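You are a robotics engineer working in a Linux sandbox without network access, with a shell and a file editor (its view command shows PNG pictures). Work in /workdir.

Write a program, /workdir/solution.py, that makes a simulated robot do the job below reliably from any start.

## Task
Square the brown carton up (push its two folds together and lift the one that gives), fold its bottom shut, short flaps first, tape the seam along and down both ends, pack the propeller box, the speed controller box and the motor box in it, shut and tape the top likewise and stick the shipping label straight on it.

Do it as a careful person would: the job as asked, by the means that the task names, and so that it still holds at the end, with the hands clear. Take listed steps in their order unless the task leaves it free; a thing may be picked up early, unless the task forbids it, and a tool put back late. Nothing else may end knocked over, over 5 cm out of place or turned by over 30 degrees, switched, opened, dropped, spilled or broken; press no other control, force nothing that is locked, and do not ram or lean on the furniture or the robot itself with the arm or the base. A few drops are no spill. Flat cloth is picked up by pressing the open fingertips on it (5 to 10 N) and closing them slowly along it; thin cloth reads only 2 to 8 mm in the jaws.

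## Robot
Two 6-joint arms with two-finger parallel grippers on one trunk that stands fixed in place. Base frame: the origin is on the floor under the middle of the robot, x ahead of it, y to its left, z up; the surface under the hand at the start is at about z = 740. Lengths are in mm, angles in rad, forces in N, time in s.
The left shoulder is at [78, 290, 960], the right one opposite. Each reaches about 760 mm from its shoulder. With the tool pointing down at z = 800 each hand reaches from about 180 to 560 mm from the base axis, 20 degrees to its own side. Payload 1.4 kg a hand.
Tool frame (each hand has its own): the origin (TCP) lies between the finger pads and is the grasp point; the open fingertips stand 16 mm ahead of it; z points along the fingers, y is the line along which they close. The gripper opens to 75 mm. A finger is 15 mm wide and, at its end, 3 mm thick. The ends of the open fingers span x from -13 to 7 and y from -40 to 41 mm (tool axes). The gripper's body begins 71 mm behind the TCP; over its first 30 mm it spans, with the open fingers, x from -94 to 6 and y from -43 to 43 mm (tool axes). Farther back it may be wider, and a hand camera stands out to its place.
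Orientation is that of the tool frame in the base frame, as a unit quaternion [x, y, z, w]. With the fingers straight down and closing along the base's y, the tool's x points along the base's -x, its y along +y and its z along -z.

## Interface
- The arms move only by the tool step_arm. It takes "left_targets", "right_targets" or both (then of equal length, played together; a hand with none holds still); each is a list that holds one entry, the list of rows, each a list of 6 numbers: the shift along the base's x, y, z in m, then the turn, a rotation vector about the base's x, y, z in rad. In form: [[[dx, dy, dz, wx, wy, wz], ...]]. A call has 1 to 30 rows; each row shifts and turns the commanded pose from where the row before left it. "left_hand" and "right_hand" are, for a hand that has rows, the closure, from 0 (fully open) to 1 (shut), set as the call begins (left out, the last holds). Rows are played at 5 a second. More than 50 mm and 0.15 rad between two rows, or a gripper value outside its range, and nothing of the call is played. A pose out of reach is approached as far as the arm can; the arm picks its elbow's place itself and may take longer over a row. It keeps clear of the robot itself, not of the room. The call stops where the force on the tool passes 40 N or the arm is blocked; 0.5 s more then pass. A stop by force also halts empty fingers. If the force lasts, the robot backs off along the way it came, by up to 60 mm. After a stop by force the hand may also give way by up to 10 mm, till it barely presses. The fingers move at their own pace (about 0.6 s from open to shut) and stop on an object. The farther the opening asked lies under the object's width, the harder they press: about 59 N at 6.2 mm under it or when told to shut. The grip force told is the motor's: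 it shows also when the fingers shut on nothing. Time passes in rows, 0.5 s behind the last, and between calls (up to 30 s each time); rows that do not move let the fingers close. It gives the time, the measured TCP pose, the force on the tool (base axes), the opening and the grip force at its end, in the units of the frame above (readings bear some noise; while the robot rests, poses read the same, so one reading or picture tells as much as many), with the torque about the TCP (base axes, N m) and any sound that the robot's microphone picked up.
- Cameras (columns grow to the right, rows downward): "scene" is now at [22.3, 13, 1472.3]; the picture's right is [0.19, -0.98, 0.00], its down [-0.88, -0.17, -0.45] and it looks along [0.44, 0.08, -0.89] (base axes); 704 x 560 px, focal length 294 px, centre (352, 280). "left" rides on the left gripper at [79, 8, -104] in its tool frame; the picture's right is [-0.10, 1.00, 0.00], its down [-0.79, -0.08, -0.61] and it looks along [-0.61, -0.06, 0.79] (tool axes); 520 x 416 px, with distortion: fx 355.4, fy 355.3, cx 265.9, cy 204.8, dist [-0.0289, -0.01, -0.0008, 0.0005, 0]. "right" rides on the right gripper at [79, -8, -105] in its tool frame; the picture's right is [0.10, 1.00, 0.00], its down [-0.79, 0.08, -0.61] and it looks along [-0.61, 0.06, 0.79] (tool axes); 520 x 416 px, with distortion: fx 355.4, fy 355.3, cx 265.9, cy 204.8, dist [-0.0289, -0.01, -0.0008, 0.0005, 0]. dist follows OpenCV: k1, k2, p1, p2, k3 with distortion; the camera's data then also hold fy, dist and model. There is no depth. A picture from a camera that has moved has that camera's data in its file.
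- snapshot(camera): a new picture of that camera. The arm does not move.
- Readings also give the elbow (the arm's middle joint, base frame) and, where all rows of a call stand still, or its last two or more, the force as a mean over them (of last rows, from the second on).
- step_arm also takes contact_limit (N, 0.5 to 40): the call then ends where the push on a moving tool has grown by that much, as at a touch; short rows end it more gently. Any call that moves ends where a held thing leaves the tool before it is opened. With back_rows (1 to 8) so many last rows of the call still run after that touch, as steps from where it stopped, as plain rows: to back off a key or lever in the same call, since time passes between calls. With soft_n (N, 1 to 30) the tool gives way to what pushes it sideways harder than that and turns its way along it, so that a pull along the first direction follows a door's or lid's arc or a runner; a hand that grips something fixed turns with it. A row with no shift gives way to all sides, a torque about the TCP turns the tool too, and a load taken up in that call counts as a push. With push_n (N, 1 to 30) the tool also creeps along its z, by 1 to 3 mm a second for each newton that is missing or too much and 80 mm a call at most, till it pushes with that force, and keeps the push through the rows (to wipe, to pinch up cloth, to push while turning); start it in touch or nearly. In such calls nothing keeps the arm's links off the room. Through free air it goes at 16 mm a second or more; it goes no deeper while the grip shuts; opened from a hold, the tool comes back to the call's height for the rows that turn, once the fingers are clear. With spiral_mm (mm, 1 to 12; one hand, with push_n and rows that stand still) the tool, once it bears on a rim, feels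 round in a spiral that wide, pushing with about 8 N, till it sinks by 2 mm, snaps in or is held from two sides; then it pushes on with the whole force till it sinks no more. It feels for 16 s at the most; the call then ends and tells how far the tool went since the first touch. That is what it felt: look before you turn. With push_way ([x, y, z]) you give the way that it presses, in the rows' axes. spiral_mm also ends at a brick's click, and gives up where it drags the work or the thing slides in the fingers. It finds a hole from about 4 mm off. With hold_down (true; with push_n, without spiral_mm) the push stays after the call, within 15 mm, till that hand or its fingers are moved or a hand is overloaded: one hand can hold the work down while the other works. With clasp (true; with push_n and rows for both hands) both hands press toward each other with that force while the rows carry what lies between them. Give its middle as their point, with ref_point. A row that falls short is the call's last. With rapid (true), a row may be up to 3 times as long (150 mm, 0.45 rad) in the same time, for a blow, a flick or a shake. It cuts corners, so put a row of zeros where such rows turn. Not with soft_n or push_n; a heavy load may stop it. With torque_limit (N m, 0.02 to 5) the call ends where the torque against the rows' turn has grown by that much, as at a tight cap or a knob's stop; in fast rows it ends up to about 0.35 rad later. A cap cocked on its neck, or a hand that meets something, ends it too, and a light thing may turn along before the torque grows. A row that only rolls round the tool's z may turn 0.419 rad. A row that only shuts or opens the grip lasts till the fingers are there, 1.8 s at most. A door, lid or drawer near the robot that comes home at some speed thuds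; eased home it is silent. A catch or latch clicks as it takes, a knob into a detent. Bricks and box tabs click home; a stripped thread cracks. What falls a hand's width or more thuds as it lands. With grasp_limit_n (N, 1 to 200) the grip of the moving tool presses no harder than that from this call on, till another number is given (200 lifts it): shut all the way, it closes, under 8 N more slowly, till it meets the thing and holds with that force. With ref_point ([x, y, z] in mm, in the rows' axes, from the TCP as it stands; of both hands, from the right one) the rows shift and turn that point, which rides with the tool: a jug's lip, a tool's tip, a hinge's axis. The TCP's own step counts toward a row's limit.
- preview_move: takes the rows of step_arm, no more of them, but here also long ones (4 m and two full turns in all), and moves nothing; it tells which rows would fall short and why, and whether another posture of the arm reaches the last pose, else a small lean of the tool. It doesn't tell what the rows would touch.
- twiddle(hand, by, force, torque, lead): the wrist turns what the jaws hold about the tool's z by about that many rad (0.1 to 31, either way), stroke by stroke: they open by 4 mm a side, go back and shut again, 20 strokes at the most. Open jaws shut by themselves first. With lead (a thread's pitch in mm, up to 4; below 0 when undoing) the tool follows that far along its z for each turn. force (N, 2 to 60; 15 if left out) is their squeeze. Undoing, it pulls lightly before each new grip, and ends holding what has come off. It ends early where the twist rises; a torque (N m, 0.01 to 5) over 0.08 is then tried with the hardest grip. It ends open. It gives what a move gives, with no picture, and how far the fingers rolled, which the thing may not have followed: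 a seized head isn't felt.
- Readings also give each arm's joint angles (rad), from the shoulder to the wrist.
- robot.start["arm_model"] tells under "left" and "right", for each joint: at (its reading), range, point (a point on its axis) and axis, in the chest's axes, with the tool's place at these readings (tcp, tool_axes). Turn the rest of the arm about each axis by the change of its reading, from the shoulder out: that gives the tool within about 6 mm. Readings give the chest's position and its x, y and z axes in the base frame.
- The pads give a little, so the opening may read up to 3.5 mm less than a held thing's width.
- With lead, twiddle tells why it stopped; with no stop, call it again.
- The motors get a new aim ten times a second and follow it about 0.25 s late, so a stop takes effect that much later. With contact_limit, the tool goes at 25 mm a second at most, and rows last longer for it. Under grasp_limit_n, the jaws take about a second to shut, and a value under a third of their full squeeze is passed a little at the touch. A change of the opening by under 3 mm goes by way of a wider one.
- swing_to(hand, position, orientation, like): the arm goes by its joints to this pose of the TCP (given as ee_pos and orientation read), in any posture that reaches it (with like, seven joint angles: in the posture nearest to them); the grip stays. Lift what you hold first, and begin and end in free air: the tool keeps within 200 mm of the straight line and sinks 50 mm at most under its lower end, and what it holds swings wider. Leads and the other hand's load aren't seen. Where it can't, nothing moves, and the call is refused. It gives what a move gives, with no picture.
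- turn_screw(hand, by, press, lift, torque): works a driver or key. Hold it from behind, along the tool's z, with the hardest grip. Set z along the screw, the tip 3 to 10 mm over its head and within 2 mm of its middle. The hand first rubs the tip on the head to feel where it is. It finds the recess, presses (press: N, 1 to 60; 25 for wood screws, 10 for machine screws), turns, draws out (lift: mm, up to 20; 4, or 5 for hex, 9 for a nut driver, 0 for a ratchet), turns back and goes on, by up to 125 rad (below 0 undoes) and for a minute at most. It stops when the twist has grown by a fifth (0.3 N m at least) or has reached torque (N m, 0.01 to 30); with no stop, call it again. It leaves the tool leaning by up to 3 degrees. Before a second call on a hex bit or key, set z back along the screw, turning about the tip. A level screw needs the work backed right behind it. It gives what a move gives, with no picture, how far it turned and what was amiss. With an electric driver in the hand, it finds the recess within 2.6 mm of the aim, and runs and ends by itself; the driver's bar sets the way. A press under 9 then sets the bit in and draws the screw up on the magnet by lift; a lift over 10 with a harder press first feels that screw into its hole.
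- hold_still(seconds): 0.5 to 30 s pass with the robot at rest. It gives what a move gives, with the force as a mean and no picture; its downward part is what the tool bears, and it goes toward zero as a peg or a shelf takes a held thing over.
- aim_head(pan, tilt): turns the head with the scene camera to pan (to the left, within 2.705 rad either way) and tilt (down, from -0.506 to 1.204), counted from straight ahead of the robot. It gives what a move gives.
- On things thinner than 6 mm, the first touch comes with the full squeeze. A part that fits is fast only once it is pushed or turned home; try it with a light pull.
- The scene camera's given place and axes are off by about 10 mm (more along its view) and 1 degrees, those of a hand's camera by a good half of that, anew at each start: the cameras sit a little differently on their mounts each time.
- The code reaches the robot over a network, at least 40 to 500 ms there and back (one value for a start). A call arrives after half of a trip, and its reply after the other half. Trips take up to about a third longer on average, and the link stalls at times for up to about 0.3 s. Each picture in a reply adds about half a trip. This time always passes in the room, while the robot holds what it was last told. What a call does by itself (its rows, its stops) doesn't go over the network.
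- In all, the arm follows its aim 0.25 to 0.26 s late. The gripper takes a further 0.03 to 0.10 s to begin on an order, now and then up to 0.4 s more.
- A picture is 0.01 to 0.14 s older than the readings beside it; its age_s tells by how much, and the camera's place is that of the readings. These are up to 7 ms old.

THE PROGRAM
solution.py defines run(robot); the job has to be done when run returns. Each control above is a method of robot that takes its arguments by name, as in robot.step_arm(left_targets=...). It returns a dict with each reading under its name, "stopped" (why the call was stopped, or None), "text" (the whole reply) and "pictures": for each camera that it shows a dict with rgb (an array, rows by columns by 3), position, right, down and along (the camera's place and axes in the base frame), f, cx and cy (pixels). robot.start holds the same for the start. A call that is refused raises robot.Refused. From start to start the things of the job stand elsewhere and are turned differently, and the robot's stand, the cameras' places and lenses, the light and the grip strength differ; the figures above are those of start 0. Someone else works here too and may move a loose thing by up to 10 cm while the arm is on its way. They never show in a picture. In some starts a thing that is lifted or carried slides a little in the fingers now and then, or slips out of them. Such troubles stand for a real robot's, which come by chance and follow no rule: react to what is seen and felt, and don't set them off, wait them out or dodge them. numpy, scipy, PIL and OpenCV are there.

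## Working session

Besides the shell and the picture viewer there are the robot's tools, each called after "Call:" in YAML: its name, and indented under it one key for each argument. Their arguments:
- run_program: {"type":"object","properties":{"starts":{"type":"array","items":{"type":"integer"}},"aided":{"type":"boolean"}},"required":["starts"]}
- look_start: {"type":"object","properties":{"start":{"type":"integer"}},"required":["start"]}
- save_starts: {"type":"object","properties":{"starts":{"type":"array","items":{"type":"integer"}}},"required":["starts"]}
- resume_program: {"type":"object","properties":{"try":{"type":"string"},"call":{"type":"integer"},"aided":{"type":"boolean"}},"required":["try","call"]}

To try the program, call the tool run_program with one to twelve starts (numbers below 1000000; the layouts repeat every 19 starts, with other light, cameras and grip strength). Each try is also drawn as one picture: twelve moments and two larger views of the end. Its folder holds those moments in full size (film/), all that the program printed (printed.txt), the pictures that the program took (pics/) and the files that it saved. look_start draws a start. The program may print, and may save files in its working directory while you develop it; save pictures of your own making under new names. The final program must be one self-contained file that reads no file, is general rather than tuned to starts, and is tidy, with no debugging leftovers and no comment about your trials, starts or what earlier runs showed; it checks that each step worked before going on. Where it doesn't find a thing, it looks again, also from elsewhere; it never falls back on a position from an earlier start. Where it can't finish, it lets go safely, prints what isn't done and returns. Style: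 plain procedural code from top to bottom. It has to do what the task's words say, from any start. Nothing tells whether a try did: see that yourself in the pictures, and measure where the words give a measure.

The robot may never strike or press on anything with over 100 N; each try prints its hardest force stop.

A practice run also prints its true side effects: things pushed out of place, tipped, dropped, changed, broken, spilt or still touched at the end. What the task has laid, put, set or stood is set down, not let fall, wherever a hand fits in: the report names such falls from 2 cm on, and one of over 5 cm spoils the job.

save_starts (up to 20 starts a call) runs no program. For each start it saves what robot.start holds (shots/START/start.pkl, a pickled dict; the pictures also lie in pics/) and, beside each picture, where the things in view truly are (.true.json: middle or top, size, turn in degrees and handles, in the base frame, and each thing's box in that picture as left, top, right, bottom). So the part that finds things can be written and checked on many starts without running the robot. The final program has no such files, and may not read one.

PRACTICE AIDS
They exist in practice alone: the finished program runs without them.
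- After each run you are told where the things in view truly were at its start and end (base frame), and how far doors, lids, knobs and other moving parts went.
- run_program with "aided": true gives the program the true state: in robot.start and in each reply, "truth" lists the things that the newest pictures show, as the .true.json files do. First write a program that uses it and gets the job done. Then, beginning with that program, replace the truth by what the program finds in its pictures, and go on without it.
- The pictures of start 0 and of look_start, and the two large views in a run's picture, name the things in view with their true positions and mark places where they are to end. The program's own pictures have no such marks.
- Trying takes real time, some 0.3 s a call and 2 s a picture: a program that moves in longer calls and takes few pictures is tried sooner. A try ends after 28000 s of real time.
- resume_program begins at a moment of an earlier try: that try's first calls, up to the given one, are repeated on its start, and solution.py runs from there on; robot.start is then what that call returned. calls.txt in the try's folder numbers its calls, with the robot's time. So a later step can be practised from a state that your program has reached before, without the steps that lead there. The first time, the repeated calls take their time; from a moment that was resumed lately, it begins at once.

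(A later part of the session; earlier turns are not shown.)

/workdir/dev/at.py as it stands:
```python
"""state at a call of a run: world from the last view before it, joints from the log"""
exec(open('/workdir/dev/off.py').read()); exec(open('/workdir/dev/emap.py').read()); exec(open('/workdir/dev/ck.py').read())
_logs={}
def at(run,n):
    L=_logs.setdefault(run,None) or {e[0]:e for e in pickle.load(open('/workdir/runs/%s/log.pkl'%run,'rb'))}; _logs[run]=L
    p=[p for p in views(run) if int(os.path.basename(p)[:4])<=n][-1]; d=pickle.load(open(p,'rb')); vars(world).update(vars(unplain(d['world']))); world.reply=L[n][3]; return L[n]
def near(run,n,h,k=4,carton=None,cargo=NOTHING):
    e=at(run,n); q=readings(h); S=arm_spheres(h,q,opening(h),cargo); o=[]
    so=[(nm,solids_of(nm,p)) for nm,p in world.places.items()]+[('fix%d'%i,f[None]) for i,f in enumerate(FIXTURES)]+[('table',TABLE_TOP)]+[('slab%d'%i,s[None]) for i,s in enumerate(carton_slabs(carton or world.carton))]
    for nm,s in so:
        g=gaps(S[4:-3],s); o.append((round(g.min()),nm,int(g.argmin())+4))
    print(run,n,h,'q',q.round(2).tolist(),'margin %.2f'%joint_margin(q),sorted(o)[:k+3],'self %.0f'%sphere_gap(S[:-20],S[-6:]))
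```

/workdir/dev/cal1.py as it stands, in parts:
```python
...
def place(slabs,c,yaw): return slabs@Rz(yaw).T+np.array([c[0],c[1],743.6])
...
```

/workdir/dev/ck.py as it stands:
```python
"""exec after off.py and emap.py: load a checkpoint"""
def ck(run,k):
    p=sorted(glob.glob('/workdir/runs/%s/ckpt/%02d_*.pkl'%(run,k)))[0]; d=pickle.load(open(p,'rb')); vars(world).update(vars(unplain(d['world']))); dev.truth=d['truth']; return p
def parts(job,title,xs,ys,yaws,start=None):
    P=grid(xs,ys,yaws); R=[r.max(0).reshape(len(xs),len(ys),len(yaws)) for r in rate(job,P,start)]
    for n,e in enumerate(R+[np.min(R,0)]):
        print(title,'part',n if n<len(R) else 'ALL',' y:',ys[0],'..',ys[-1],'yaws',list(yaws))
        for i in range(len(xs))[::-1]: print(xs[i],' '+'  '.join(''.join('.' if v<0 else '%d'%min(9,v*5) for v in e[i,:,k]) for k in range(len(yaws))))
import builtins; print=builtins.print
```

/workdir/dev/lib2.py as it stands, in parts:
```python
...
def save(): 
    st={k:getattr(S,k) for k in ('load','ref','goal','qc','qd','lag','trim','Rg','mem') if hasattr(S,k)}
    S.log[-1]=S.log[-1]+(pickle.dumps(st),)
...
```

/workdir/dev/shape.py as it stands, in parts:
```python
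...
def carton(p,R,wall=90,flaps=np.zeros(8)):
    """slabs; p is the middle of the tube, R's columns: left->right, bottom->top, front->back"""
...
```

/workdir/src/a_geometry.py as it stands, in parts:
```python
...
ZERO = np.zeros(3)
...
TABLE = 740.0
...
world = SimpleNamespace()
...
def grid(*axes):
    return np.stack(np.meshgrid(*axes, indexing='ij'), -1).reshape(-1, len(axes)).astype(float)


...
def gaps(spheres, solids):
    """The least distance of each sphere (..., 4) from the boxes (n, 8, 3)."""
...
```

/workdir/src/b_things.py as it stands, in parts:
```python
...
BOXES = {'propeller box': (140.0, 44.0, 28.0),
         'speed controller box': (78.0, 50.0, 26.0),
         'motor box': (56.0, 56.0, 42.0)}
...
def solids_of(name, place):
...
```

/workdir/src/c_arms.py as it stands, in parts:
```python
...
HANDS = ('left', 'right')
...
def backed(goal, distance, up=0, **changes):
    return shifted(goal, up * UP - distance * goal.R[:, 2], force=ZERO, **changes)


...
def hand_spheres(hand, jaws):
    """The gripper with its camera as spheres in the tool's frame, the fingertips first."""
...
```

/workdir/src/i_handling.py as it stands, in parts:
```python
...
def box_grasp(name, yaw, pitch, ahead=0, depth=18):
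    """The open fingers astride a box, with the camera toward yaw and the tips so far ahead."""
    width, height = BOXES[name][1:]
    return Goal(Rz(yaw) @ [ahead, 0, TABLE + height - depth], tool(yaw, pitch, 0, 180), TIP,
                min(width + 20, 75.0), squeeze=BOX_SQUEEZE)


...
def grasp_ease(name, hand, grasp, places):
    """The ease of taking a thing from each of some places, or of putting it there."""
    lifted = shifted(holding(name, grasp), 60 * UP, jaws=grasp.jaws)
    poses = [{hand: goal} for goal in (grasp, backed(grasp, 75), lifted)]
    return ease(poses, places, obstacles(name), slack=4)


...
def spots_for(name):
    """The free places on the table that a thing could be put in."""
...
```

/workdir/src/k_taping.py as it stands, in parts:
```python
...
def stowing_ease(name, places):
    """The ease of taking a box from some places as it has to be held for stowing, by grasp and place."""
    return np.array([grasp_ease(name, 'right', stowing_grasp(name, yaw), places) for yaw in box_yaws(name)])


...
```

```bash
cd /workdir && cat src/j_carton.py
```

```text
# ------------------------------------------------------------------ moving the carton

# For a quarter turn the hands tilt the carton in the air, set its edge down and let it roll on.
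LIFT, TILT_IN_AIR, LAST_TILT = 22, 60, 80
GRIP_OFFSET = {FLAT: (-12, 0, 18), INVERTED: (-25, 0, 10), LYING: (-22, 0, 18), UPRIGHT: (0, 0, 20)}


def work(*poses, **options):
    """Move the hands through poses that are given about the carton's place."""
    move(**options, **{hand: [placed(pose[hand], pose.get('place', world.carton.place)) for pose in poses]
                       for hand in HANDS if hand in poses[0]})


def approach(pose):
    """Travel to a pose close to the carton, and check that the carton is still there."""
    travel(**{hand: placed(pose[hand], world.carton.place) for hand in HANDS if hand in pose})
    make_sure_of_carton()


def hovering(pose, back, up=0):
    return {key: backed(value, back, up) if key in HANDS else value for key, value in pose.items()}


def lag(hand):
    """By how much a hand falls short of its goal, about the carton's place."""
    return Rz(-world.carton.place[2]) @ (world.arms[hand].goal.p - measured(hand).p)


def is_lifted(carton, turn):
    """The carton is lifted to turn it, and when it stands as an open tube, which sliding would skew."""
    return turn or (carton.turns % 2 and carton.flaps[:4].max() < 60)


def rolling_shift(carton, tilt):
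    """How far behind its place a tilted carton has to be to roll down into that place."""
    slabs, landing = carton_slabs(carton._replace(place=ZERO)), max(tilt, TILT_IN_AIR)
    shift = (slabs[:4, :, 2].mean() - TABLE) * (sin(landing) - 1) - slabs[..., 0].max() * cos(landing)
    return shift * min(tilt / TILT_IN_AIR, 1) * AHEAD


def sliding_goal(hand, carton, pitch, lean, out):
    """Shut fingertips against a fold of the flat carton, or against an end wall of the square one."""
    R = tool(0, pitch, SIDE[hand] * lean)
    if carton.wall < 60:
        reach = LENGTH / 2 + WIDTH / 2 * cos(carton.wall)
        risen = hand == 'right' and carton.wall > 7
        height = TABLE + tip_depth(R, UP) + risen * WIDTH * sin(carton.wall - 2)
    else:
        reach = LENGTH / 2 + CARD
        height = carton_slabs(carton)[:4, :, 2].mean() + (15 if carton.turns == UPRIGHT else 0)
    return Goal(height * UP - (reach + tip_depth(R, LEFT) + out) * SIDE[hand] * LEFT, R, TIP)


def lifting_goal(hand, carton, pitch, lean, out, tilt):
    """Open fingertips against an end wall of the tilted carton."""
    walls = carton_slabs(carton._replace(place=ZERO, turns=carton.turns + tilt / 90))[:4]
    p = walls.mean((0, 1)) + Ry(tilt) @ GRIP_OFFSET[carton.turns] + rolling_shift(carton, tilt)
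    R = tool(0, pitch - min(tilt, TILT_IN_AIR), SIDE[hand] * lean, SIDE[hand] * 90)
    return Goal(p - (LENGTH / 2 + CARD + out) * SIDE[hand] * LEFT, R, HEEL, 52.0)


def clasp_goal(hand, carton, style, tilt=0, out=0, up=0, squeeze=0, down=0):
    lifted, pitch, lean = style
    if lifted:
        goal = lifting_goal(hand, carton, pitch, lean, out, tilt)
    else:
        goal = sliding_goal(hand, carton, pitch, lean, out)
    return shifted(goal, up * UP, force=squeeze * SIDE[hand] * LEFT - down * UP)


def standing_off(carton):
    return {'out': 12, 'up': 40} if carton.wall < 60 else {'out': 26, 'up': 15}


def carrying(carton, turn=0):
    """The job of taking the carton between both hands to a place, maybe with a quarter turn."""
    lift = LIFT * is_lifted(carton, turn)
    if turn:
        pitches, leans = (46, 52, 40, 58, 34, 64, 28, 70, 22, 78), [50]
    elif carton.wall < 60:   # fingertips that point the way they go dig into the table
        pitches, leans = (0, 12) if carton.place[0] < 420 else (0, 12, 25, 40), (0, 15, -15)
    elif lift:
        pitches, leans = (30, 15, 45, 0, 60), [50]
    else:
        pitches, leans = (15, 30, 45, 0), (35, 50)
    styles = [(lift, pitch, lean) for lean in leans for pitch in pitches]
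    stages = [(0, 0, 0), (1, turn * LAST_TILT, 0)] + [(share, turn * share * TILT_IN_AIR, lift)
                                                      for share in (1, 0.5, 0)[:2 + bool(lift)]]

    def poses(hand, style):
        return ([{hand: clasp_goal(hand, carton, style, tilt, up=up, squeeze=4), 'share': share}
                 for share, tilt, up in stages]
                + [{hand: clasp_goal(hand, carton, style, tilt, **standing_off(carton)), 'share': share}
                   for share, tilt, up in stages[:2]])
    body = [{'body': carton_body(carton._replace(turns=carton.turns + tilt / 90),
                                 rolling_shift(carton, tilt) + up * UP), 'share': share}
            for share, tilt, up in [(1, 90 * turn, 0), (1, turn * TILT_IN_AIR, 0)] + stages[3:]]
    return [{style: poses(hand, style) for style in styles} for hand in HANDS] + [{None: body}]


def turning(carton):
    return carrying(carton, 1)


def plan_carry(job, places, turn=0):
    """The carton as it will stand at the best of some places for a job, and the ease of that place."""
    carton = world.carton
    after = carton._replace(turns=(carton.turns + turn) % 4)
    easy = job_ease(job(after), places) * (places[:, 0] > min(world.front, 285) + 45 + 35 * (after.turns % 2))
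    good = easy > 0
    if good.any():
        getting_there = job_ease(carrying(carton, turn), places[good], carton.place)
        easy[good] = np.minimum(easy[good], getting_there + 0.1)
    place, easy = choose(places, easy)
    return after._replace(place=place), easy


def clear_way(job, places, turn):
    """Choose where to take the carton and clear the way; gives it as it will stand, and the styles."""
    for _ in range(6):
        carton = world.carton
        after, easy = plan_carry(job, places, turn)
        if easy < 0.15:
            after, easy = plan_carry(carrying, TURNING_PLACES if turn else (places + carton.place) / 2, turn)
        if easy < 0.15:
            break
        styles, room = best_styles(carrying(carton, turn), after.place, carton.place)
        if not make_room(np.vstack([room, best_styles(job(after), after.place)[1]])):
            return after, styles
        survey()
    raise Trouble('there is no place for the carton')


def catch_up():
    """Aim beyond by as much as the drag of the carton has held the hands back."""
    R, sideways = Rz(world.carton.place[2]), (lag('left') + lag('right'))[1] / 2
    short = {hand: R @ [lag(hand)[0], sideways, 0] for hand in HANDS}
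    if 5 < max(norm(by) for by in short.values()) < 45:
        move(step=5, rest=2, **{hand: shifted(world.arms[hand].goal, short[hand]) for hand in HANDS})


def carry(job, places, turn=0):
    """Take the carton, with a quarter turn or none, to a place that is cleared for a job."""
    after, styles = clear_way(job, places, turn)
    carton, tilt = world.carton, turn * LAST_TILT

    def pose(share, *args, **options):
        both = {hand: clasp_goal(hand, carton, style, *args, **options) for hand, style in zip(HANDS, styles)}
        return {**both, 'place': carton.place + share * (after.place - carton.place)}

    # The fingertips bear lightly on the table beside the flat carton, lest they ride over it.
    lift, bearing = LIFT * is_lifted(carton, turn), 1.0 * (carton.wall < 7)
    squeeze = 5 if lift else 3 if carton.wall < 60 else 4.5
    approach(pose(0, **standing_off(carton)))
    work(pose(0, out=10, up=6 * bearing), rest=2)
    settle(*HANDS, within=3)
    if bearing:
        work(pose(0, out=10, down=bearing), step=3, rest=2)
    work(pose(0, squeeze=1, down=bearing), step=4, rest=2)
    work(pose(0, squeeze=squeeze, down=bearing), rest=2)
    if abs(lag('left')[1] - lag('right')[1]) > 20:
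        raise Trouble('the hands do not hold the carton')
    world.maybe = [after]
    held = {'up': lift, 'squeeze': squeeze, 'down': -0.5 if lift else bearing}
    work(*[pose(share, turn * share * TILT_IN_AIR, **held) for share in np.linspace(0, 1, 10)],
         step=10, turn=3.5, rest=2)
    world.carton, world.maybe = after, [carton]
    if lift:
        work(pose(1, turn * TILT_IN_AIR, squeeze=squeeze), step=5, rest=2)
    else:
        catch_up()
    if turn:
        work(*[pose(1, angle, squeeze=3, down=1) for angle in np.linspace(TILT_IN_AIR, tilt, 4)],
             step=5, rest=2)
    work(pose(1, tilt), pose(1, tilt, out=10, up=6 * bearing), step=5)
    work(pose(1, tilt, **standing_off(carton)))
    world.maybe = []
    park()
    world.maybe = [carton]
    survey()


def stands_well(job, places, moves):
    """Whether the carton is well enough placed for a job; less is asked after each move."""
    easy = job_ease(job(world.carton), world.carton.place[None])[0]
    return easy > 0.8 or easy > max(0.1, plan_carry(job, places)[1] - 0.25 - 0.2 * moves)


def arrange(job, places):
    """Bring the carton to where a job can be done and clear the way; gives the styles to do it in."""
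    moves = 0
    for _ in range(8):
        if stands_well(job, places, moves):
            styles, room = best_styles(job(world.carton), world.carton.place)
            if not make_room(room):
                return styles
            survey()
        elif moves < 4:
            carry(job, places)
            moves += 1
    raise Trouble('there is no place for the carton')


def turn_to(turns, job, places):
    """Roll the carton away from the robot by quarter turns, to end at a place for a job."""
    for _ in range(6):
        if world.carton.turns == turns:
            return
        aim = (job, places) if (world.carton.turns + 1) % 4 == turns else (turning, TURNING_PLACES)
        if plan_carry(*aim, 1)[1] < 0.5:
            arrange(turning, TURNING_PLACES)
        carry(*aim, 1)
    raise Trouble('the carton does not stand as it should')


# ------------------------------------------------------------------ squaring

def fold_pose(carton, yaws, wall, push=0, down=(0, 0), out=0):
    """The left hand as a stop at the left fold, and the right one at the fold that rises."""
    left = np.array([0, LENGTH / 2 + WIDTH / 2 * cos(carton.wall), TABLE + CARD])
    right = left - (LENGTH + WIDTH * cos(wall)) * LEFT + WIDTH * sin(wall) * UP
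    force = push * unit(left - right)
    return {'left': Goal(left + (4 + out) * LEFT - CARD * UP, tool(yaws[0], 0, -48), np.array([-3.0, 3, 16]),
                         0.0, -force[1] * LEFT - down[0] * UP),
            'right': Goal(right - out * LEFT, tool(yaws[1], 0, 45), np.array([-3.0, 6, 16]),
                          6.0, force - down[1] * UP),
            'body': carton_body(carton._replace(wall=wall), (left + right) / 2 * LEFT)}


def squaring(carton):
    def poses(key, yaw):
        way = [fold_pose(carton, (yaw, yaw), wall, push, (4, 0))
               for wall, push in ((2, 10), (60, 6), (110, 5))]
        way.append(hovering(fold_pose(carton, (yaw, yaw), 2, out=8), 0, 25))
        way.append(hovering(way[0], 60) if key == 'left' else fold_pose(carton, (yaw, yaw), 135, down=(0, 5)))
        return [{key: pose[key]} for pose in way]
    offset = WIDTH / 2 * cos(carton.wall) * LEFT
    return ([{yaw: poses(key, yaw) for yaw in yaws}
             for key, yaws in (('left', (15, 0, 28, 42)), ('right', (0, -12, -22)), ('body', (0,)))]
            + [{style: [{**pose, 'offset': offset} for pose in poses] for style, poses in part.items()}
               for part in carrying(carton._replace(wall=90.0))])


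def square_up():
    """Push the folds together, lift the right one and bend it well past square, as it springs back."""
    if world.carton.wall > 78:
        return
    yaws = arrange(squaring, SQUARING_PLACES)
    carton = world.carton

    def pose(*args, **options):
        return fold_pose(carton, yaws, *args, **options)

    def shape(wall):
        shift = WIDTH / 2 * (cos(carton.wall) - cos(wall)) * LEFT
        return carton._replace(place=carton.place + Rz(carton.place[2]) @ shift, wall=wall)

    def press(walls, forces):
        work(*[{'right': pose(wall, down=(0, force))['right'], 'place': carton.place}
               for wall, force in zip(walls, forces)], rest=2)

    def unyielded():
        """How much farther apart the hands are than their goals."""
        return (norm(measured('left').p - measured('right').p)
                - norm(world.arms['left'].goal.p - world.arms['right'].goal.p))

    flat = carton.wall < 7
    wall = 2 if flat else carton.wall
    approach(hovering(pose(wall, out=8), 0, 25))
    work(pose(wall, out=8), step=5, rest=2)
    settle(*HANDS, within=3)
    # The leaning fingertips bear down before they push, or they would rise over the folds.
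    work(pose(wall, 0, (2.5, flat), out=8), rest=2)
    work(pose(wall, 1, (3.5, 1.5 * flat)), pose(wall, 3.5, (4.5, 2.5 * flat)), step=3, rest=3)
    work(pose(wall, 7, (5, 2 * flat)), rest=2)
    world.maybe = [shape(wall) for wall in range(15, 100, 15)]
    if wall < 22:   # the card stays straight up to a certain push, and then gives all at once
        at_first = unyielded()
        work(pose(max(wall, 9), 9, (5, 0)), pose(max(wall, 16), 11, (5, 0)), step=4)
        for push in np.arange(11, 17, 1.4):
            work(pose(26, push, (push / 2.2, 0)), step=4, rest=3)
            if unyielded() < at_first + 3:
                break
        else:
            work(pose(wall, 3, (4, 1)), step=6)
            raise Trouble('the fold does not give')
    for wall, push in ((34, 8.5), (45, 6.5), (60, 6), (75, 5.5), (90, 5), (110, 5)):
        if wall > carton.wall:
            if abs(lag('left')[1] - lag('right')[1]) > 30 or abs(lag('right')[2]) > 25:
                raise Trouble('a hand has slipped off its fold')
            work(pose(wall, push, (4, 0)), step=6, rest=2)

    work(pose(114, 1, (2, 6)), step=8)
    work({'left': pose(114)['left']}, {'left': backed(pose(114)['left'], 60)})
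    world.carton, world.maybe = shape(114), []
    park(left=5)
    world.maybe = [shape(wall) for wall in (60, 75, 90)]
    press(range(120, 139, 6), (6, 5.5, 5, 4.5))
    wait(5)   # a crease sets the better the longer it is held
    press(range(130, 76, -9), (3.5, 4, 4, 4, 3, 3))
    press([80], [0])
    move(right=backed(world.arms['right'].goal, 15, 15))
    world.carton = shape(88)
    survey()
    if world.carton.wall <= 78:
        raise Trouble('the carton has sprung back')


# ------------------------------------------------------------------ folding the flaps

def upper_flaps(carton):
    """Which flaps are the upper ones: the two short ones by hand, and the near and the far long one."""
    if carton.turns == INVERTED:
        return {'left': 3, 'right': 1}, (0, 2)
    return {'left': 7, 'right': 5}, (6, 4)


def on_flap(carton, index, angle, radius):
    """The middle of a flap, so far from its hinge, and the direction in which it shuts."""
    flap = carton_slabs(with_flaps(carton, [index], angle)._replace(place=ZERO))[4 + index]
    return (flap[0] + flap[5]) / 2 + radius * unit(flap[2] - flap[0]), unit(flap[0] - flap[1])


def short_flap_goal(hand, carton, pitch, angle, push=1, out=0):
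    p, shutting = on_flap(carton, upper_flaps(carton)[0][hand], angle, 59)
    R = tool(0, pitch, SIDE[hand] * 31, SIDE[hand] * 90)
    return Goal(p - (CARD / 2 + tip_depth(R, shutting) + out) * shutting, R, TIP, 0.0,
                push * np.interp(angle, (0, 18, 110, 138), (0.5, 5, 5, 3)) * shutting)


def short_folding(carton):
    def pose(pitch, angle, **options):
        return {hand: short_flap_goal(hand, carton, pitch, angle, **options) for hand in HANDS}
    return [{pitch: [pose(pitch, 138), pose(pitch, 80), pose(pitch, 0), pose(pitch, 0, push=0, out=25),
                     {'body': carton_body(carton)}] for pitch in (4, -6)}]


def fold_short_flaps():
    """Push both short flaps in at once, well past shut."""
    pitch = arrange(short_folding, FOLDING_PLACES)[0]
    carton, flaps = world.carton, list(upper_flaps(world.carton)[0].values())

    def pose(angle, **options):
        return {hand: short_flap_goal(hand, carton, pitch, angle, **options) for hand in HANDS}

    approach(pose(0, push=0, out=25))
    work(pose(0, push=0, out=10), rest=2)
    settle(*HANDS, within=3)
    world.maybe = [with_flaps(carton, flaps, angle) for angle in (0, 40, 80)]
    for angles in np.array_split(np.arange(-2, 139, 10), 3):
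        work(*[pose(angle) for angle in angles], step=6, rest=2)
    wait(22)
    behind = max(norm(lag(hand)) for hand in HANDS)
    work(*[pose(angle, push=0) for angle in range(126, 65, -12)])
    work(pose(66, push=0, out=25))
    if behind > 20:
        raise Trouble('a short flap has not given way')
    world.carton, world.maybe = with_flaps(carton, flaps, 86), [carton]
    survey()
    if world.carton.flaps[flaps].min() <= 62:
        raise Trouble('the short flaps do not stay down')


def pinch_pose(carton, index, angle, bearing=0, jaws=0.0):
    """The left fingers, which come along a long flap from its end and lean with it."""
    p = on_flap(carton, index, angle, 50)[0]
    down = bearing * (7.2 if carton.turns == INVERTED else 5.5)   # the empty carton tips more easily
    return {'left': Goal(p + 92 * LEFT, tool(0, angle * np.sign(p[0]), -76, -90), ZERO, jaws, -down * UP)}


def standing_flaps(carton):
    """The long flaps that are not yet bent far enough for one hand to press both down."""
    return [index for index in upper_flaps(carton)[1] if carton.flaps[index] < 31]


def long_folding(carton):
    poses = [{'body': carton_body(carton)}]
    for index in standing_flaps(carton):
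        poses += [pinch_pose(carton, index, 72, 1), pinch_pose(carton, index, 0, 1),
                  hovering(pinch_pose(carton, index, 0, jaws=34.0), 65),
                  hovering(pinch_pose(carton, index, 44, jaws=24.0), 65)]
    return [{None: poses}]


def bend_long_flaps():
    """Pinch each long flap and bend it in."""
    for index in standing_flaps(world.carton):
        arrange(long_folding, BENDING_PLACES)
        carton, first = world.carton, max(world.carton.flaps[index], 0)

        def pose(*args, **options):
            return pinch_pose(carton, index, *args, **options)

        approach(hovering(pose(first, jaws=34.0), 65))
        work(pose(first, jaws=34.0), rest=2)
        grip('left', 0.0)
        world.maybe = [with_flaps(carton, [index], 39)]
        work(pose(first, 1))
        for angles in np.split(np.linspace(first, 72, 13)[1:], 6):
            work(*[pose(angle, 1) for angle in angles], turn=2.3)
            if norm(lag('left')) > 18:
                raise Trouble('a long flap does not give way')
        wait(4)
        work(pose(62, 0.8), pose(52, 0.4), pose(44, 0.1), turn=3.5)
        grip('left', 24.0)
        work(hovering(pose(44, jaws=24.0), 65))
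        world.carton, world.maybe = world.maybe[0], [carton]
        survey()
        if index in standing_flaps(world.carton):
            raise Trouble('a long flap does not stay bent')
```

```bash
cd /workdir && ls runs/060_start108 runs/060_start108/film; ls runs/060_start108/pics | tail -22; sed -n 335,353p runs/060_start108/calls.txt
```

```text
runs/060_start108:
calls.txt
film
film.png
pics
printed.txt
solution.py

runs/060_start108/film:
00_0s.png
01_48s.png
02_130s.png
03_254s.png
04_413s.png
05_508s.png
06_600s.png
07_763s.png
08_845s.png
09_900s.png
10_957s.png
11_1060s.png
343_scene.json
343_scene.png
355_scene.json
355_scene.png
357_scene.json
357_scene.png
366_scene.json
366_scene.png
367_scene.json
367_scene.png
368_scene.json
368_scene.png
371_right.json
371_right.png
390_scene.json
390_scene.png
391_scene.json
391_scene.png
392_scene.json
392_scene.png
395_right.json
395_right.png
335 913.9 s step_arm
336 915.3 s step_arm
337 915.6 s snapshot
338 917.4 s step_arm
339 919.2 s step_arm
340 921.6 s step_arm
341 923.6 s step_arm
342 924.6 s step_arm
343 926.4 s step_arm
344 927.5 s step_arm
345 928.7 s step_arm
346 930.5 s step_arm
347 931.7 s step_arm
348 933.5 s step_arm
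349 934.7 s step_arm
350 941.5 s step_arm
351 942.9 s step_arm
352 949.7 s step_arm
353 951.1 s step_arm
```

```bash
cd /workdir && sed -n 296,335p runs/060_start108/calls.txt | tr '\n' ';'; python3 -c "
from PIL import Image
import glob
fs=['runs/060_start108/pics/357_scene.png','runs/060_start108/pics/392_scene.png','runs/060_start108/film/10_957s.png','runs/060_start108/film/11_1060s.png']
ims=[Image.open(f).convert('RGB').resize((640,480)) for f in fs]
W=Image.new('RGB',(1280,960))
for i,im in enumerate(ims): W.paste(im,(640*(i%2),480*(i//2)))
W.save('/tmp/v.png')
"
```

```text
296 802.8 s step_arm;297 804.3 s step_arm;298 806.2 s step_arm;299 807.8 s step_arm;300 814.8 s step_arm;301 815.9 s step_arm;302 818.1 s step_arm;303 822.1 s step_arm;304 823.9 s step_arm;305 825.5 s step_arm;306 830.4 s step_arm;307 830.7 s snapshot;308 845.0 s step_arm;309 845.3 s snapshot;310 847.3 s step_arm;311 848.7 s step_arm;312 850.5 s step_arm;313 852.1 s step_arm;314 859.0 s step_arm;315 860.1 s step_arm;316 862.3 s step_arm;317 865.7 s step_arm;318 867.6 s step_arm;319 869.2 s step_arm;320 874.2 s step_arm;321 874.5 s snapshot;322 881.8 s step_arm;323 882.0 s snapshot;324 884.0 s step_arm;325 885.5 s step_arm;326 887.4 s step_arm;327 889.0 s step_arm;328 892.3 s step_arm;329 894.3 s step_arm;330 895.9 s step_arm;331 899.6 s step_arm;332 899.9 s snapshot;333 903.9 s snapshot;334 905.7 s snapshot;335 913.9 s step_arm;
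```

View /tmp/v.png

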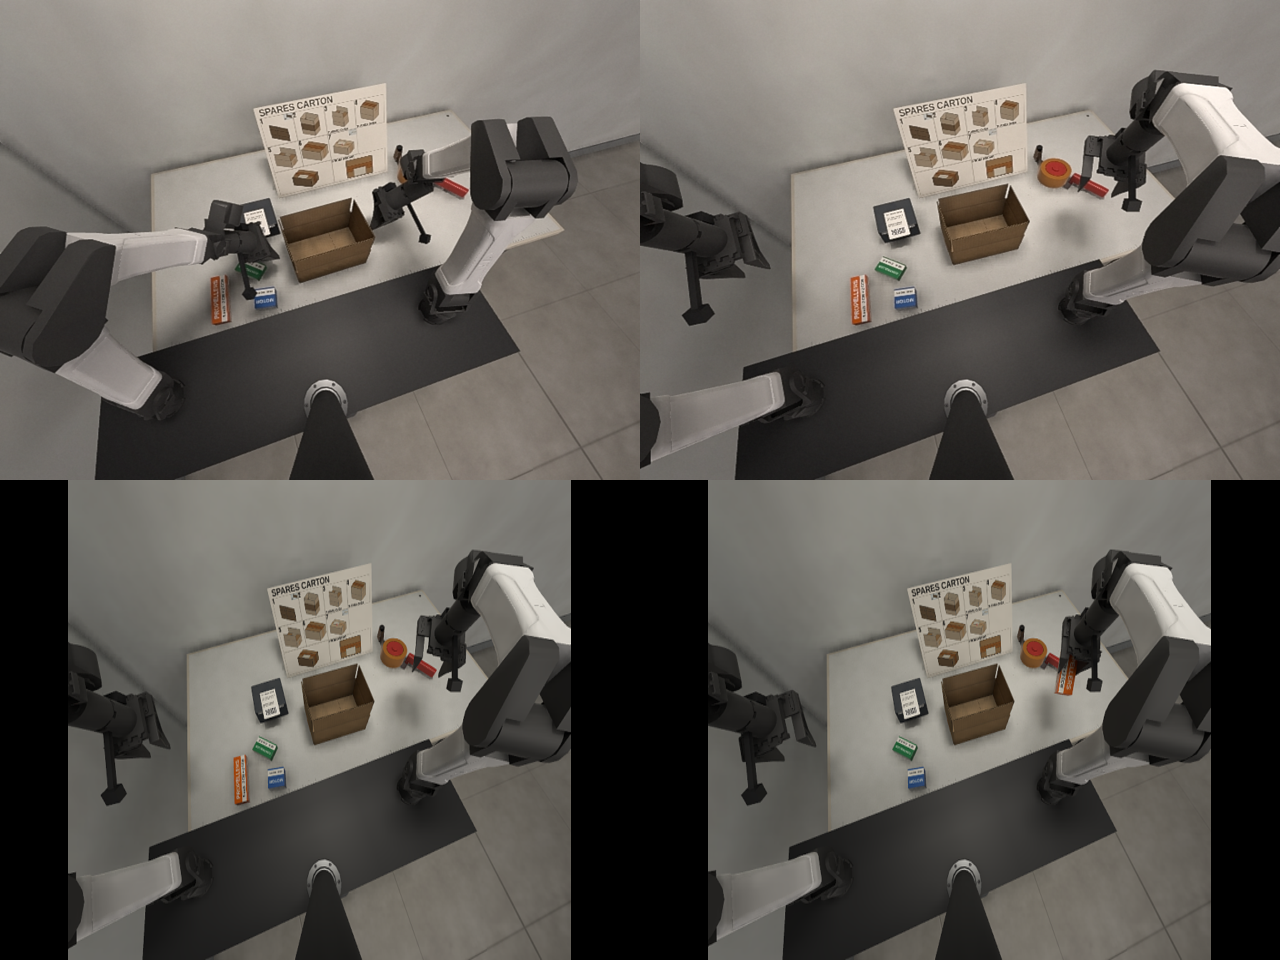

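```bash
cd /workdir && sed -n 1,110p src/e_vision.py
```

```text
# ------------------------------------------------------------------ seeing

# The ranges of hue, saturation and brightness; the table's brightness is 1.
COLOURS = {'card': ((25, 45), (.2, .85), (.08, 2)), 'tape': ((22, 38), (.54, 1), (.15, 2)),
           'red': ((-14, 11), (.33, 1), (.15, 2)), 'orange': ((11, 26), (.28, 1), (.2, 2)),
           'green': ((120, 170), (.22, 1), (.12, 2)), 'blue': ((198, 235), (.28, 1), (.27, 2)),
           'slate': ((180, 260), (.06, .36), (.08, .6)), 'dark': ((-60, 300), (0, .4), (0, .4)),
           'light': ((-60, 300), (0, .16), (.45, 3)), 'drawn': ((20, 48), (.11, .85), (.08, 2))}
HEAD_ERRORS = np.r_[8, 8, 12, [DEG] * 3]


def place_view(view, errors):
    """Give a view its camera's true position and axes, from the errors of its arm or head."""
    if view.camera == 'scene':
        view.p, view.R = view.read_p + errors[:3], view.read_R @ rotmat(errors[3:])
    else:
        p, R = true_pose(view.camera, view.q, view.load, errors)
        mount_p, mount_R = world.arms[view.camera].mount
        view.p, view.R = p + R @ (mount_p + errors[12:15]), R @ rotmat(errors[15:18]) @ mount_R
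    return view


def project(view, points):
    local = (points - view.p) @ view.R
    xy = local[..., :2] / np.maximum(local[..., 2:], 20)
    k1, k2, p1, p2 = view.dist
    r2 = np.minimum((xy ** 2).sum(-1, keepdims=True), 2)
    near = np.clip(xy, -1.5, 1.5)
    skew = 2 * near * (near @ [[p2], [p1]]) + r2 * [p2, p1]
    return (xy * (1 + k1 * r2 + k2 * r2 ** 2) + skew) * view.f + view.centre


def on_plane(view, pixel, z):
    """Where the ray through a pixel meets a height, lens distortion aside."""
    ray = view.R @ np.r_[(pixel - view.centre) / view.f, 1]
    return view.p + ray * (z - view.p[2]) / min(ray[2], -0.05)


def paint(mask, corners, value=1):
    hull = cv2.convexHull((16 * corners).astype(np.int32))
    cv2.fillConvexPoly(mask, hull, value, shift=4)


def silhouette(view, solids):
    mask = np.zeros(view.rgb.shape[:2], np.uint8)
    for solid in solids:
        paint(mask, project(view, solid))
    return mask > 0


def prepare(view):
    """Balance a view's colours on the grey table and mark what the robot and the glare of its lamp hide."""
    pixels = view.rgb[::4, ::4].reshape(-1, 3).astype(float)
    grey = pixels[np.ptp(pixels, axis=1) <= 0.2 * pixels.max(1)]
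    white = np.median(grey[grey.sum(1) >= np.percentile(grey.sum(1), 65)], 0)
    view.image = (view.rgb / white).astype(np.float32)
    view.hsv = cv2.cvtColor(cv2.GaussianBlur(view.image, (0, 0), 0.6), cv2.COLOR_RGB2HSV)
    view.hsv[..., 0] = (view.hsv[..., 0] + 60) % 360 - 60
    hidden = silhouette(view, FIXTURES[:1] + 8 * AHEAD if view.camera == 'scene' else []).astype(np.uint8)
    for hand, spheres in view.arms.items():
        for sphere in spheres[:17] if hand == view.camera else spheres:
            if (sphere[:3] - view.p) @ view.R[:, 2] > sphere[3] + 25:
                across = np.linalg.svd((sphere[:3] - view.p)[None])[2][1:]
                paint(hidden, project(view, sphere[:3] + disc(ZERO, sphere[3], [0])[:, :2] @ across))
    view.hidden = hidden > 0
    view.glare = silhouette(view, [] if view.camera == 'scene' else [disc(view.p, 25, [view.p[2] - 100])])
    return view


def take(camera):
    picture = world.robot.snapshot(camera=camera)['pictures'][camera]
    view = SimpleNamespace(
        camera=camera, rgb=picture['rgb'], read_p=np.array(picture['position'], float),
        read_R=np.array([picture[key] for key in ('right', 'down', 'along')], float).T,
        f=np.array([picture['f'], picture.get('fy', picture['f'])]),
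        centre=np.array([picture['cx'], picture['cy']]), dist=picture.get('dist', np.zeros(4))[:4],
        arms={hand: spheres_now(hand) for hand in HANDS})
    if camera == 'scene':
        return prepare(place_view(view, world.head_errors))
    arm = world.arms[camera]
    R = view.read_R @ arm.mount[1].T
    view.q = inverse_chain(camera, view.read_p - R @ arm.mount[0], R)[0] - BACKLASH * arm.drift
    view.load = joint_load(camera, view.q, arm.goal)
    return prepare(place_view(view, arm.errors))


def shows(view, colour):
    low, high = np.array(COLOURS[colour]).T
    return ((view.hsv >= low) & (view.hsv <= high)).all(-1)


def evidence(view, colour, alike=(), covers=()):
    """For each pixel 1 where it has the colour, -1 where it has not, and 0 where there is doubt."""
    found = shows(view, colour)
    doubt = np.where(found, silhouette(view, alike),
                     view.hidden | view.glare | shows(view, 'dark') | silhouette(view, covers))
    if colour == 'slate':
        doubt |= view.hidden
    return np.where(doubt, 0, np.where(found, 1, -1)).astype(np.float32)


def blobs(view, marks, z, count=3):
    """The middles of the largest patches of evidence, as places at a height."""
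    mask = cv2.morphologyEx((marks > 0).astype(np.uint8), cv2.MORPH_OPEN, np.ones((2, 2)))
    _, _, stats, middles = cv2.connectedComponentsWithStats(mask)
    order = 1 + np.argsort(-stats[1:, 4])
    places = [(on_plane(view, middles[i], z), on_plane(view, middles[i], TABLE + 60))
              for i in order if stats[i, 4] > 20]
```

```bash
cd /workdir && cat > /tmp/g1.py <<'E'
exec(open('/workdir/dev/at.py').read())
import sys
def print(*a): sys.stdout.write(' '.join(map(str,a))+'\n')
at('061_start101',349)
for name in BOXES:
    aheads = [a for a in (-45,-30,-15,0,15,30,45) if abs(a) < BOXES[name][0] / 2 - 20]
    print(name)
    for a in aheads:
        row=[]
        for pitch in (-30,-15,0,15,30):
            g=box_grasp(name,0,pitch,a)
            S=hand_spheres('right',BOXES[name][1]); tcp=g.p-g.R@g.point
            W=np.c_[tcp+S[:,:3]@g.R.T,S[:,3]]
            gap=gaps(W[8:],solids_of(name,ZERO)).min()
            b=backed(g,75); tcp=b.p-b.R@b.point
            mp,mR=world.arms['right'].mount
            cp=tcp+b.R@mp; cR=b.R@mR
            L,Wd,H=BOXES[name]
            P=grid(np.linspace(-L/2,L/2,15),np.linspace(-Wd/2,Wd/2,5),[TABLE+H])
            c=(P-cp)@cR; uv=c[:,:2]/c[:,2:]*355+[266,205]
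            vis=((uv>0)&(uv<[520,416])).all(1).mean()
            row.append('gap %3.0f vis %.2f v %4.0f..%4.0f'%(gap,vis,uv[:,1].min(),uv[:,1].max()))
        print('%4d'%a,' | '.join(row))
E
python3 /tmp/g1.py
```

```text
propeller box
 -45 gap  37 vis 0.73 v -128.. 159 | gap  55 vis 0.64 v -191.. 162 | gap  54 vis 0.59 v -205.. 163 | gap  48 vis 0.53 v -185.. 160 | gap  44 vis 0.53 v -148.. 153
 -30 gap  45 vis 0.85 v  -65.. 170 | gap  55 vis 0.73 v -122.. 179 | gap  48 vis 0.67 v -143.. 184 | gap  42 vis 0.65 v -137.. 185 | gap  37 vis 0.64 v -113.. 181
 -15 gap  50 vis 0.93 v  -16.. 180 | gap  55 vis 0.84 v  -65.. 194 | gap  44 vis 0.79 v  -90.. 204 | gap  32 vis 0.73 v  -93.. 209 | gap  27 vis 0.73 v  -79.. 208
   0 gap  50 vis 1.00 v   22.. 189 | gap  55 vis 0.93 v  -18.. 207 | gap  43 vis 0.87 v  -43.. 222 | gap  26 vis 0.85 v  -52.. 231 | gap  14 vis 0.84 v  -47.. 235
  15 gap  50 vis 1.00 v   53.. 197 | gap  55 vis 1.00 v   21.. 219 | gap  43 vis 0.99 v   -2.. 238 | gap  24 vis 0.93 v  -13.. 253 | gap   5 vis 0.93 v  -14.. 261
  30 gap  50 vis 1.00 v   79.. 204 | gap  55 vis 1.00 v   54.. 230 | gap  43 vis 1.00 v   35.. 254 | gap  24 vis 1.00 v   22.. 273 | gap   2 vis 1.00 v   17.. 286
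  45 gap  50 vis 1.00 v  100.. 211 | gap  55 vis 1.00 v   83.. 240 | gap  43 vis 1.00 v   68.. 268 | gap  24 vis 1.00 v   56.. 292 | gap   2 vis 1.00 v   48.. 311
speed controller box
 -15 gap  50 vis 1.00 v   54.. 158 | gap  55 vis 1.00 v   23.. 162 | gap  54 vis 1.00 v    0.. 162 | gap  48 vis 0.95 v  -12.. 159 | gap  45 vis 0.92 v  -13.. 152
   0 gap  50 vis 1.00 v   79.. 169 | gap  55 vis 1.00 v   56.. 178 | gap  48 vis 1.00 v   37.. 183 | gap  42 vis 1.00 v   24.. 184 | gap  37 vis 1.00 v   19.. 179
  15 gap  50 vis 1.00 v  101.. 179 | gap  55 vis 1.00 v   84.. 193 | gap  44 vis 1.00 v   70.. 203 | gap  33 vis 1.00 v   57.. 208 | gap  28 vis 1.00 v   49.. 207
motor box
   0 gap  50 vis 1.00 v   95.. 162 | gap  55 vis 1.00 v   77.. 167 | gap  53 vis 1.00 v   60.. 168 | gap  48 vis 1.00 v   48.. 166 | gap  42 vis 1.00 v   41.. 160
```

```bash
cd /workdir && cat > /tmp/g2.py <<'E'
exec(open('/workdir/dev/at.py').read())
import sys
def print(*a): sys.stdout.write(' '.join(map(str,a))+'\n')
for run,n in (('061_start108',357),('061_start101',349)):
    at(run,n)
    print(run,{k:v.round().tolist() for k,v in world.places.items()},world.carton.place.round(),world.front)
    name='propeller box'; place=world.places[name]
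    spots=spots_for(name); worth=np.clip(stowing_ease(name, spots).max(0) - 0.35, 0, 0.8)
    print('spots',len(spots),'worth>0',(worth>0).sum(), 'direct',stowing_ease(name,place[None]).round(2).ravel())
    for s,w in sorted(zip(spots.tolist(),worth.round(2)),key=lambda x:-x[1])[:400:25]: print('  ',s,w)
    g=worth>0
    for hand in HANDS:
        o=[]
        for ahead in (0,-15,15,-30,30,-45,45):
          for yaw in (0,180):
            for pitch in (0,-15,15,-30,30):
                grasp=box_grasp(name,yaw,pitch,ahead)
                f=grasp_ease(name,hand,grasp,place[None])[0]
                if f>0.1:
                    e=grasp_ease(name,hand,grasp,spots[g]); k=(np.minimum(e-0.2,.9)*worth[g]).argmax()
                    o.append((round(f,2),ahead,yaw,pitch,spots[g][k].tolist(),round(e[k],2),round(worth[g][k],2)))
        print(hand,len(o))
        for x in sorted(o,key=lambda x:-min(x[0],1.2)*max(min(x[5]-.2,.9),0.001)*x[6])[:8]: print('   ',x)
E
python3 /tmp/g2.py; cat dev/dry3.py
```

```text
061_start108 {'leaflet': [610.0, -257.0, -1.0], 'label feeder': [505.0, 42.0, 1.0], 'propeller box': [286.0, 196.0, -5.0], 'speed controller box': [354.0, 97.0, 48.0], 'motor box': [495.0, 175.0, 160.0], 'tape gun': [524.0, -566.0, 31.0]} [ 380. -190.   -7.] 212.67188861593414
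spots 334 worth>0 78 direct [-0.9 -5.3]
   [270.0, -25.0, -120.0] 0.8
   [545.0, -225.0, -80.0] 0.8
   [520.0, -275.0, -80.0] 0.52
   [345.0, 0.0, 20.0] 0.08
   [270.0, 200.0, 60.0] 0.0
   [295.0, 175.0, 60.0] 0.0
   [295.0, 225.0, 100.0] 0.0
   [320.0, 200.0, 60.0] 0.0
   [345.0, 0.0, -180.0] 0.0
   [345.0, 250.0, 0.0] 0.0
   [370.0, 275.0, -180.0] 0.0
   [495.0, -275.0, 80.0] 0.0
   [570.0, 225.0, -60.0] 0.0
   [595.0, 225.0, 120.0] 0.0
left 20
    (np.float64(1.34), 0, 180, 15, [270.0, -25.0, 60.0], np.float64(1.45), np.float64(0.8))
    (np.float64(1.45), -15, 180, 0, [270.0, -25.0, 60.0], np.float64(1.41), np.float64(0.8))
    (np.float64(1.42), -15, 180, 15, [270.0, -25.0, 60.0], np.float64(1.45), np.float64(0.8))
    (np.float64(1.38), 15, 180, 15, [270.0, -25.0, 60.0], np.float64(1.13), np.float64(0.8))
    (np.float64(1.45), -30, 180, 0, [270.0, -25.0, 60.0], np.float64(1.45), np.float64(0.8))
    (np.float64(1.45), 0, 180, 0, [295.0, -25.0, 60.0], np.float64(1.0), np.float64(0.8))
    (np.float64(1.06), -30, 180, 15, [270.0, -25.0, 60.0], np.float64(1.45), np.float64(0.8))
    (np.float64(1.06), -45, 180, 0, [270.0, -25.0, 60.0], np.float64(1.45), np.float64(0.8))
right 2
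    (np.float64(0.35), 15, 0, 15, [270.0, -25.0, -120.0], np.float64(1.45), np.float64(0.8))
    (np.float64(0.22), 30, 0, 15, [270.0, -25.0, -100.0], np.float64(1.45), np.float64(0.8))
061_start101 {'leaflet': [587.0, -95.0, -4.0], 'label feeder': [423.0, 81.0, 22.0], 'propeller box': [253.0, 139.0, -179.0], 'speed controller box': [424.0, 229.0, -4.0], 'motor box': [318.0, 302.0, -150.0], 'tape gun': [545.0, -540.0, 30.0]} [ 380. -211.   -2.] 190
spots 548 worth>0 150 direct [-0.3 -0.8]
   [245.0, -50.0, -120.0] 0.8
   [270.0, 100.0, 100.0] 0.68
   [270.0, 75.0, -80.0] 0.53
   [270.0, 0.0, 140.0] 0.39
   [520.0, -300.0, -80.0] 0.2
   [270.0, -25.0, 160.0] 0.09
   [245.0, -300.0, -100.0] 0.0
   [245.0, -125.0, 60.0] 0.0
   [245.0, 100.0, -80.0] 0.0
   [245.0, 175.0, 80.0] 0.0
   [270.0, 25.0, -120.0] 0.0
   [270.0, 150.0, -140.0] 0.0
   [270.0, 200.0, -60.0] 0.0
   [295.0, 0.0, -100.0] 0.0
   [295.0, 125.0, -80.0] 0.0
   [320.0, 0.0, 100.0] 0.0
left 3
    (np.float64(0.51), 45, 0, 30, [245.0, 0.0, -120.0], np.float64(1.21), np.float64(0.8))
    (np.float64(0.3), -15, 0, 0, [245.0, 100.0, -120.0], np.float64(1.27), np.float64(0.66))
    (np.float64(0.21), 30, 0, 15, [245.0, 100.0, -120.0], np.float64(1.28), np.float64(0.66))
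right 7
    (np.float64(0.69), 30, 180, 0, [295.0, -25.0, 160.0], np.float64(1.03), np.float64(0.8))
    (np.float64(0.33), -15, 0, 0, [245.0, -50.0, -120.0], np.float64(1.45), np.float64(0.8))
    (np.float64(0.45), 45, 180, 0, [270.0, -25.0, 80.0], np.float64(1.41), np.float64(0.51))
    (np.float64(0.26), 45, 180, 15, [295.0, -25.0, 160.0], np.float64(1.11), np.float64(0.8))
    (np.float64(0.19), -15, 180, -15, [245.0, -50.0, 60.0], np.float64(1.19), np.float64(0.8))
    (np.float64(0.19), 15, 180, 0, [245.0, -50.0, 60.0], np.float64(1.33), np.float64(0.8))
    (np.float64(0.21), -30, 0, 0, [245.0, 75.0, -120.0], np.float64(1.0), np.float64(0.8))
"""dry3.py layout [seed]: whole job with ideal arms and eyes; log /tmp/dry/N/out.txt, map /tmp/dry/N/map.png"""
import sys,pickle,os,glob,time,numpy as np
s0=int(sys.argv[1]); seed=int(sys.argv[2]) if len(sys.argv)>2 else 0; D='/tmp/dry/%d'%s0; os.makedirs(D,exist_ok=True); os.chdir(D); STOP=99
exec(compile(''.join(open(f).read() for f in sorted(glob.glob('/workdir/src/*.py'))+['/workdir/dev/overlay.py','/workdir/dev/x2.py','/workdir/dev/top.py']),'all','exec'))
open('all.py','w').write(''.join(open(f).read() for f in sorted(glob.glob('/workdir/src/*.py'))+['/workdir/dev/overlay.py','/workdir/dev/x2.py']))
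dev.dry=True; st=pickle.load(open('/workdir/shots/%d/start.pkl'%s0,'rb')); rng=np.random.default_rng(seed); maps=[]
class Robot:
    class Refused(Exception): pass
    def __init__(s): s.start=st; s.r=dict(st)
    def step_arm(s,**k):
        s.r['time']+=.2*max(len(k.get(h+'_targets',[[]])[0]) for h in HANDS)+1; dev.n+=1
        return dict(s.r,heard='rip, rip, rip, snap')
    def __getattr__(s,n): return lambda **k: dict(s.r)
start(Robot()); dev.width={}; dev.bad=[]
def readings(h): return world.arms[h].wanted
def opening(h): g=world.arms[h].goal; return max(g.jaws,g.cargo.width-1.5,dev.width.get(h,0))
_pick=pick
def pick(name,hand,grasp):
    dev.last=name; dev.width[hand]=holding(name,grasp).cargo.width-1.5; _pick(name,hand,grasp); dev.width={}
def take(camera): dev.views+=1; return SimpleNamespace(camera=camera)
def find(view,name,near=None,least=0): return near
def find_carton(view,beliefs):
    world.quality=0; c=beliefs[0]; maps.append(topmap(world.places,c,title=str(dev.n),k=.28))
    return c._replace(place=c.place+rng.normal(0,1,3)*[4,4,1.5]*(seed>0))
def make_sure_of_carton(): pass
def check_tape(v): pass
def lies_in_carton(*a): return True
def white_share(*a): return 0
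def label_on_carton(*a): return ZERO
_p2=play
def play(paths,goals,rest):
    n=max(len(p) for p in paths.values()); S={h:arm_spheres(h,paths[h][np.minimum(np.arange(n),len(paths[h])-1),:6],max(goals[h].jaws,goals[h].cargo.width),goals[h].cargo) if h in paths else spheres_now(h)[None] for h in HANDS}
    _p2(paths,goals,rest); out=[]
    for h in paths:
        for name,so in [(n,solids_of(n,p)) for n,p in world.places.items()]+[('fix',FIXTURES)]:
            g=gaps(S[h][:,:-2],so).min()
            if g<6 and name!=getattr(dev,'last',0): out.append('%s-%s %.0f'%(h[0],name,g))
        for name,so in (('carton',carton_slabs(world.carton)),('table',TABLE_TOP)):
            g=gaps(S[h][:,4:-2],so).min()
            if g<0: log('         near',h[0],name,'%.0f'%g,np.unravel_index(gaps(S[h][:,4:-2],so).argmin(),S[h][:,4:-2].shape[:2])[1]+4)
    g=sphere_gap(S['left'],S['right']).min()
    if g<10: out.append('arms %.0f'%g)
    if out: log('         HIT',*out); dev.bad+=out
pl,cp=pickle.load(open('/workdir/dev/layouts.pkl','rb'))[s0]; world.places=dict(pl); world.carton=Carton(cp,FLAT,2.0,np.zeros(8)); world.right=min(pl['tape gun'][1]-290,-750)
world.front=max(obstacles('leaflet')[len(FIXTURES):].reshape(-1,3)[:,0].min(),190)
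if seed:
    for h in HANDS: world.arms[h].errors=rng.normal(0,1,24)*ARM_ERRORS
t=time.time(); res='OK'; maps.append(topmap(world.places,world.carton,title='start',k=.28))
for k,(name,step) in list(enumerate(STEPS))[1:]:
    log('STEP',k,name)
    try: step()
    except Exception as e: log(traceback.format_exc()); res='FAIL %s: %r'%(name,e); pickle.dump(plain(world),open('world.pkl','wb')); break
_out.flush(); T=open('out.txt').read()
sys.stdout.write('%d %s cpu %.0f sim %.0f calls %d views %d carries %d picks %d %s\n'%(s0,res,time.time()-t,world.reply['time'],dev.n,dev.views,T.count('>> carry'),T.count('>> pick'),sorted(set(dev.bad))[:6]))
maps.append(topmap(world.places,world.carton,[spheres_now(h) for h in HANDS],title='end',k=.28)); maps+=[maps[0]*0]*(-len(maps)%5)
cv2.imwrite('map.png',np.vstack([np.hstack(maps[i:i+5]) for i in range(0,len(maps),5)])[...,::-1])
```

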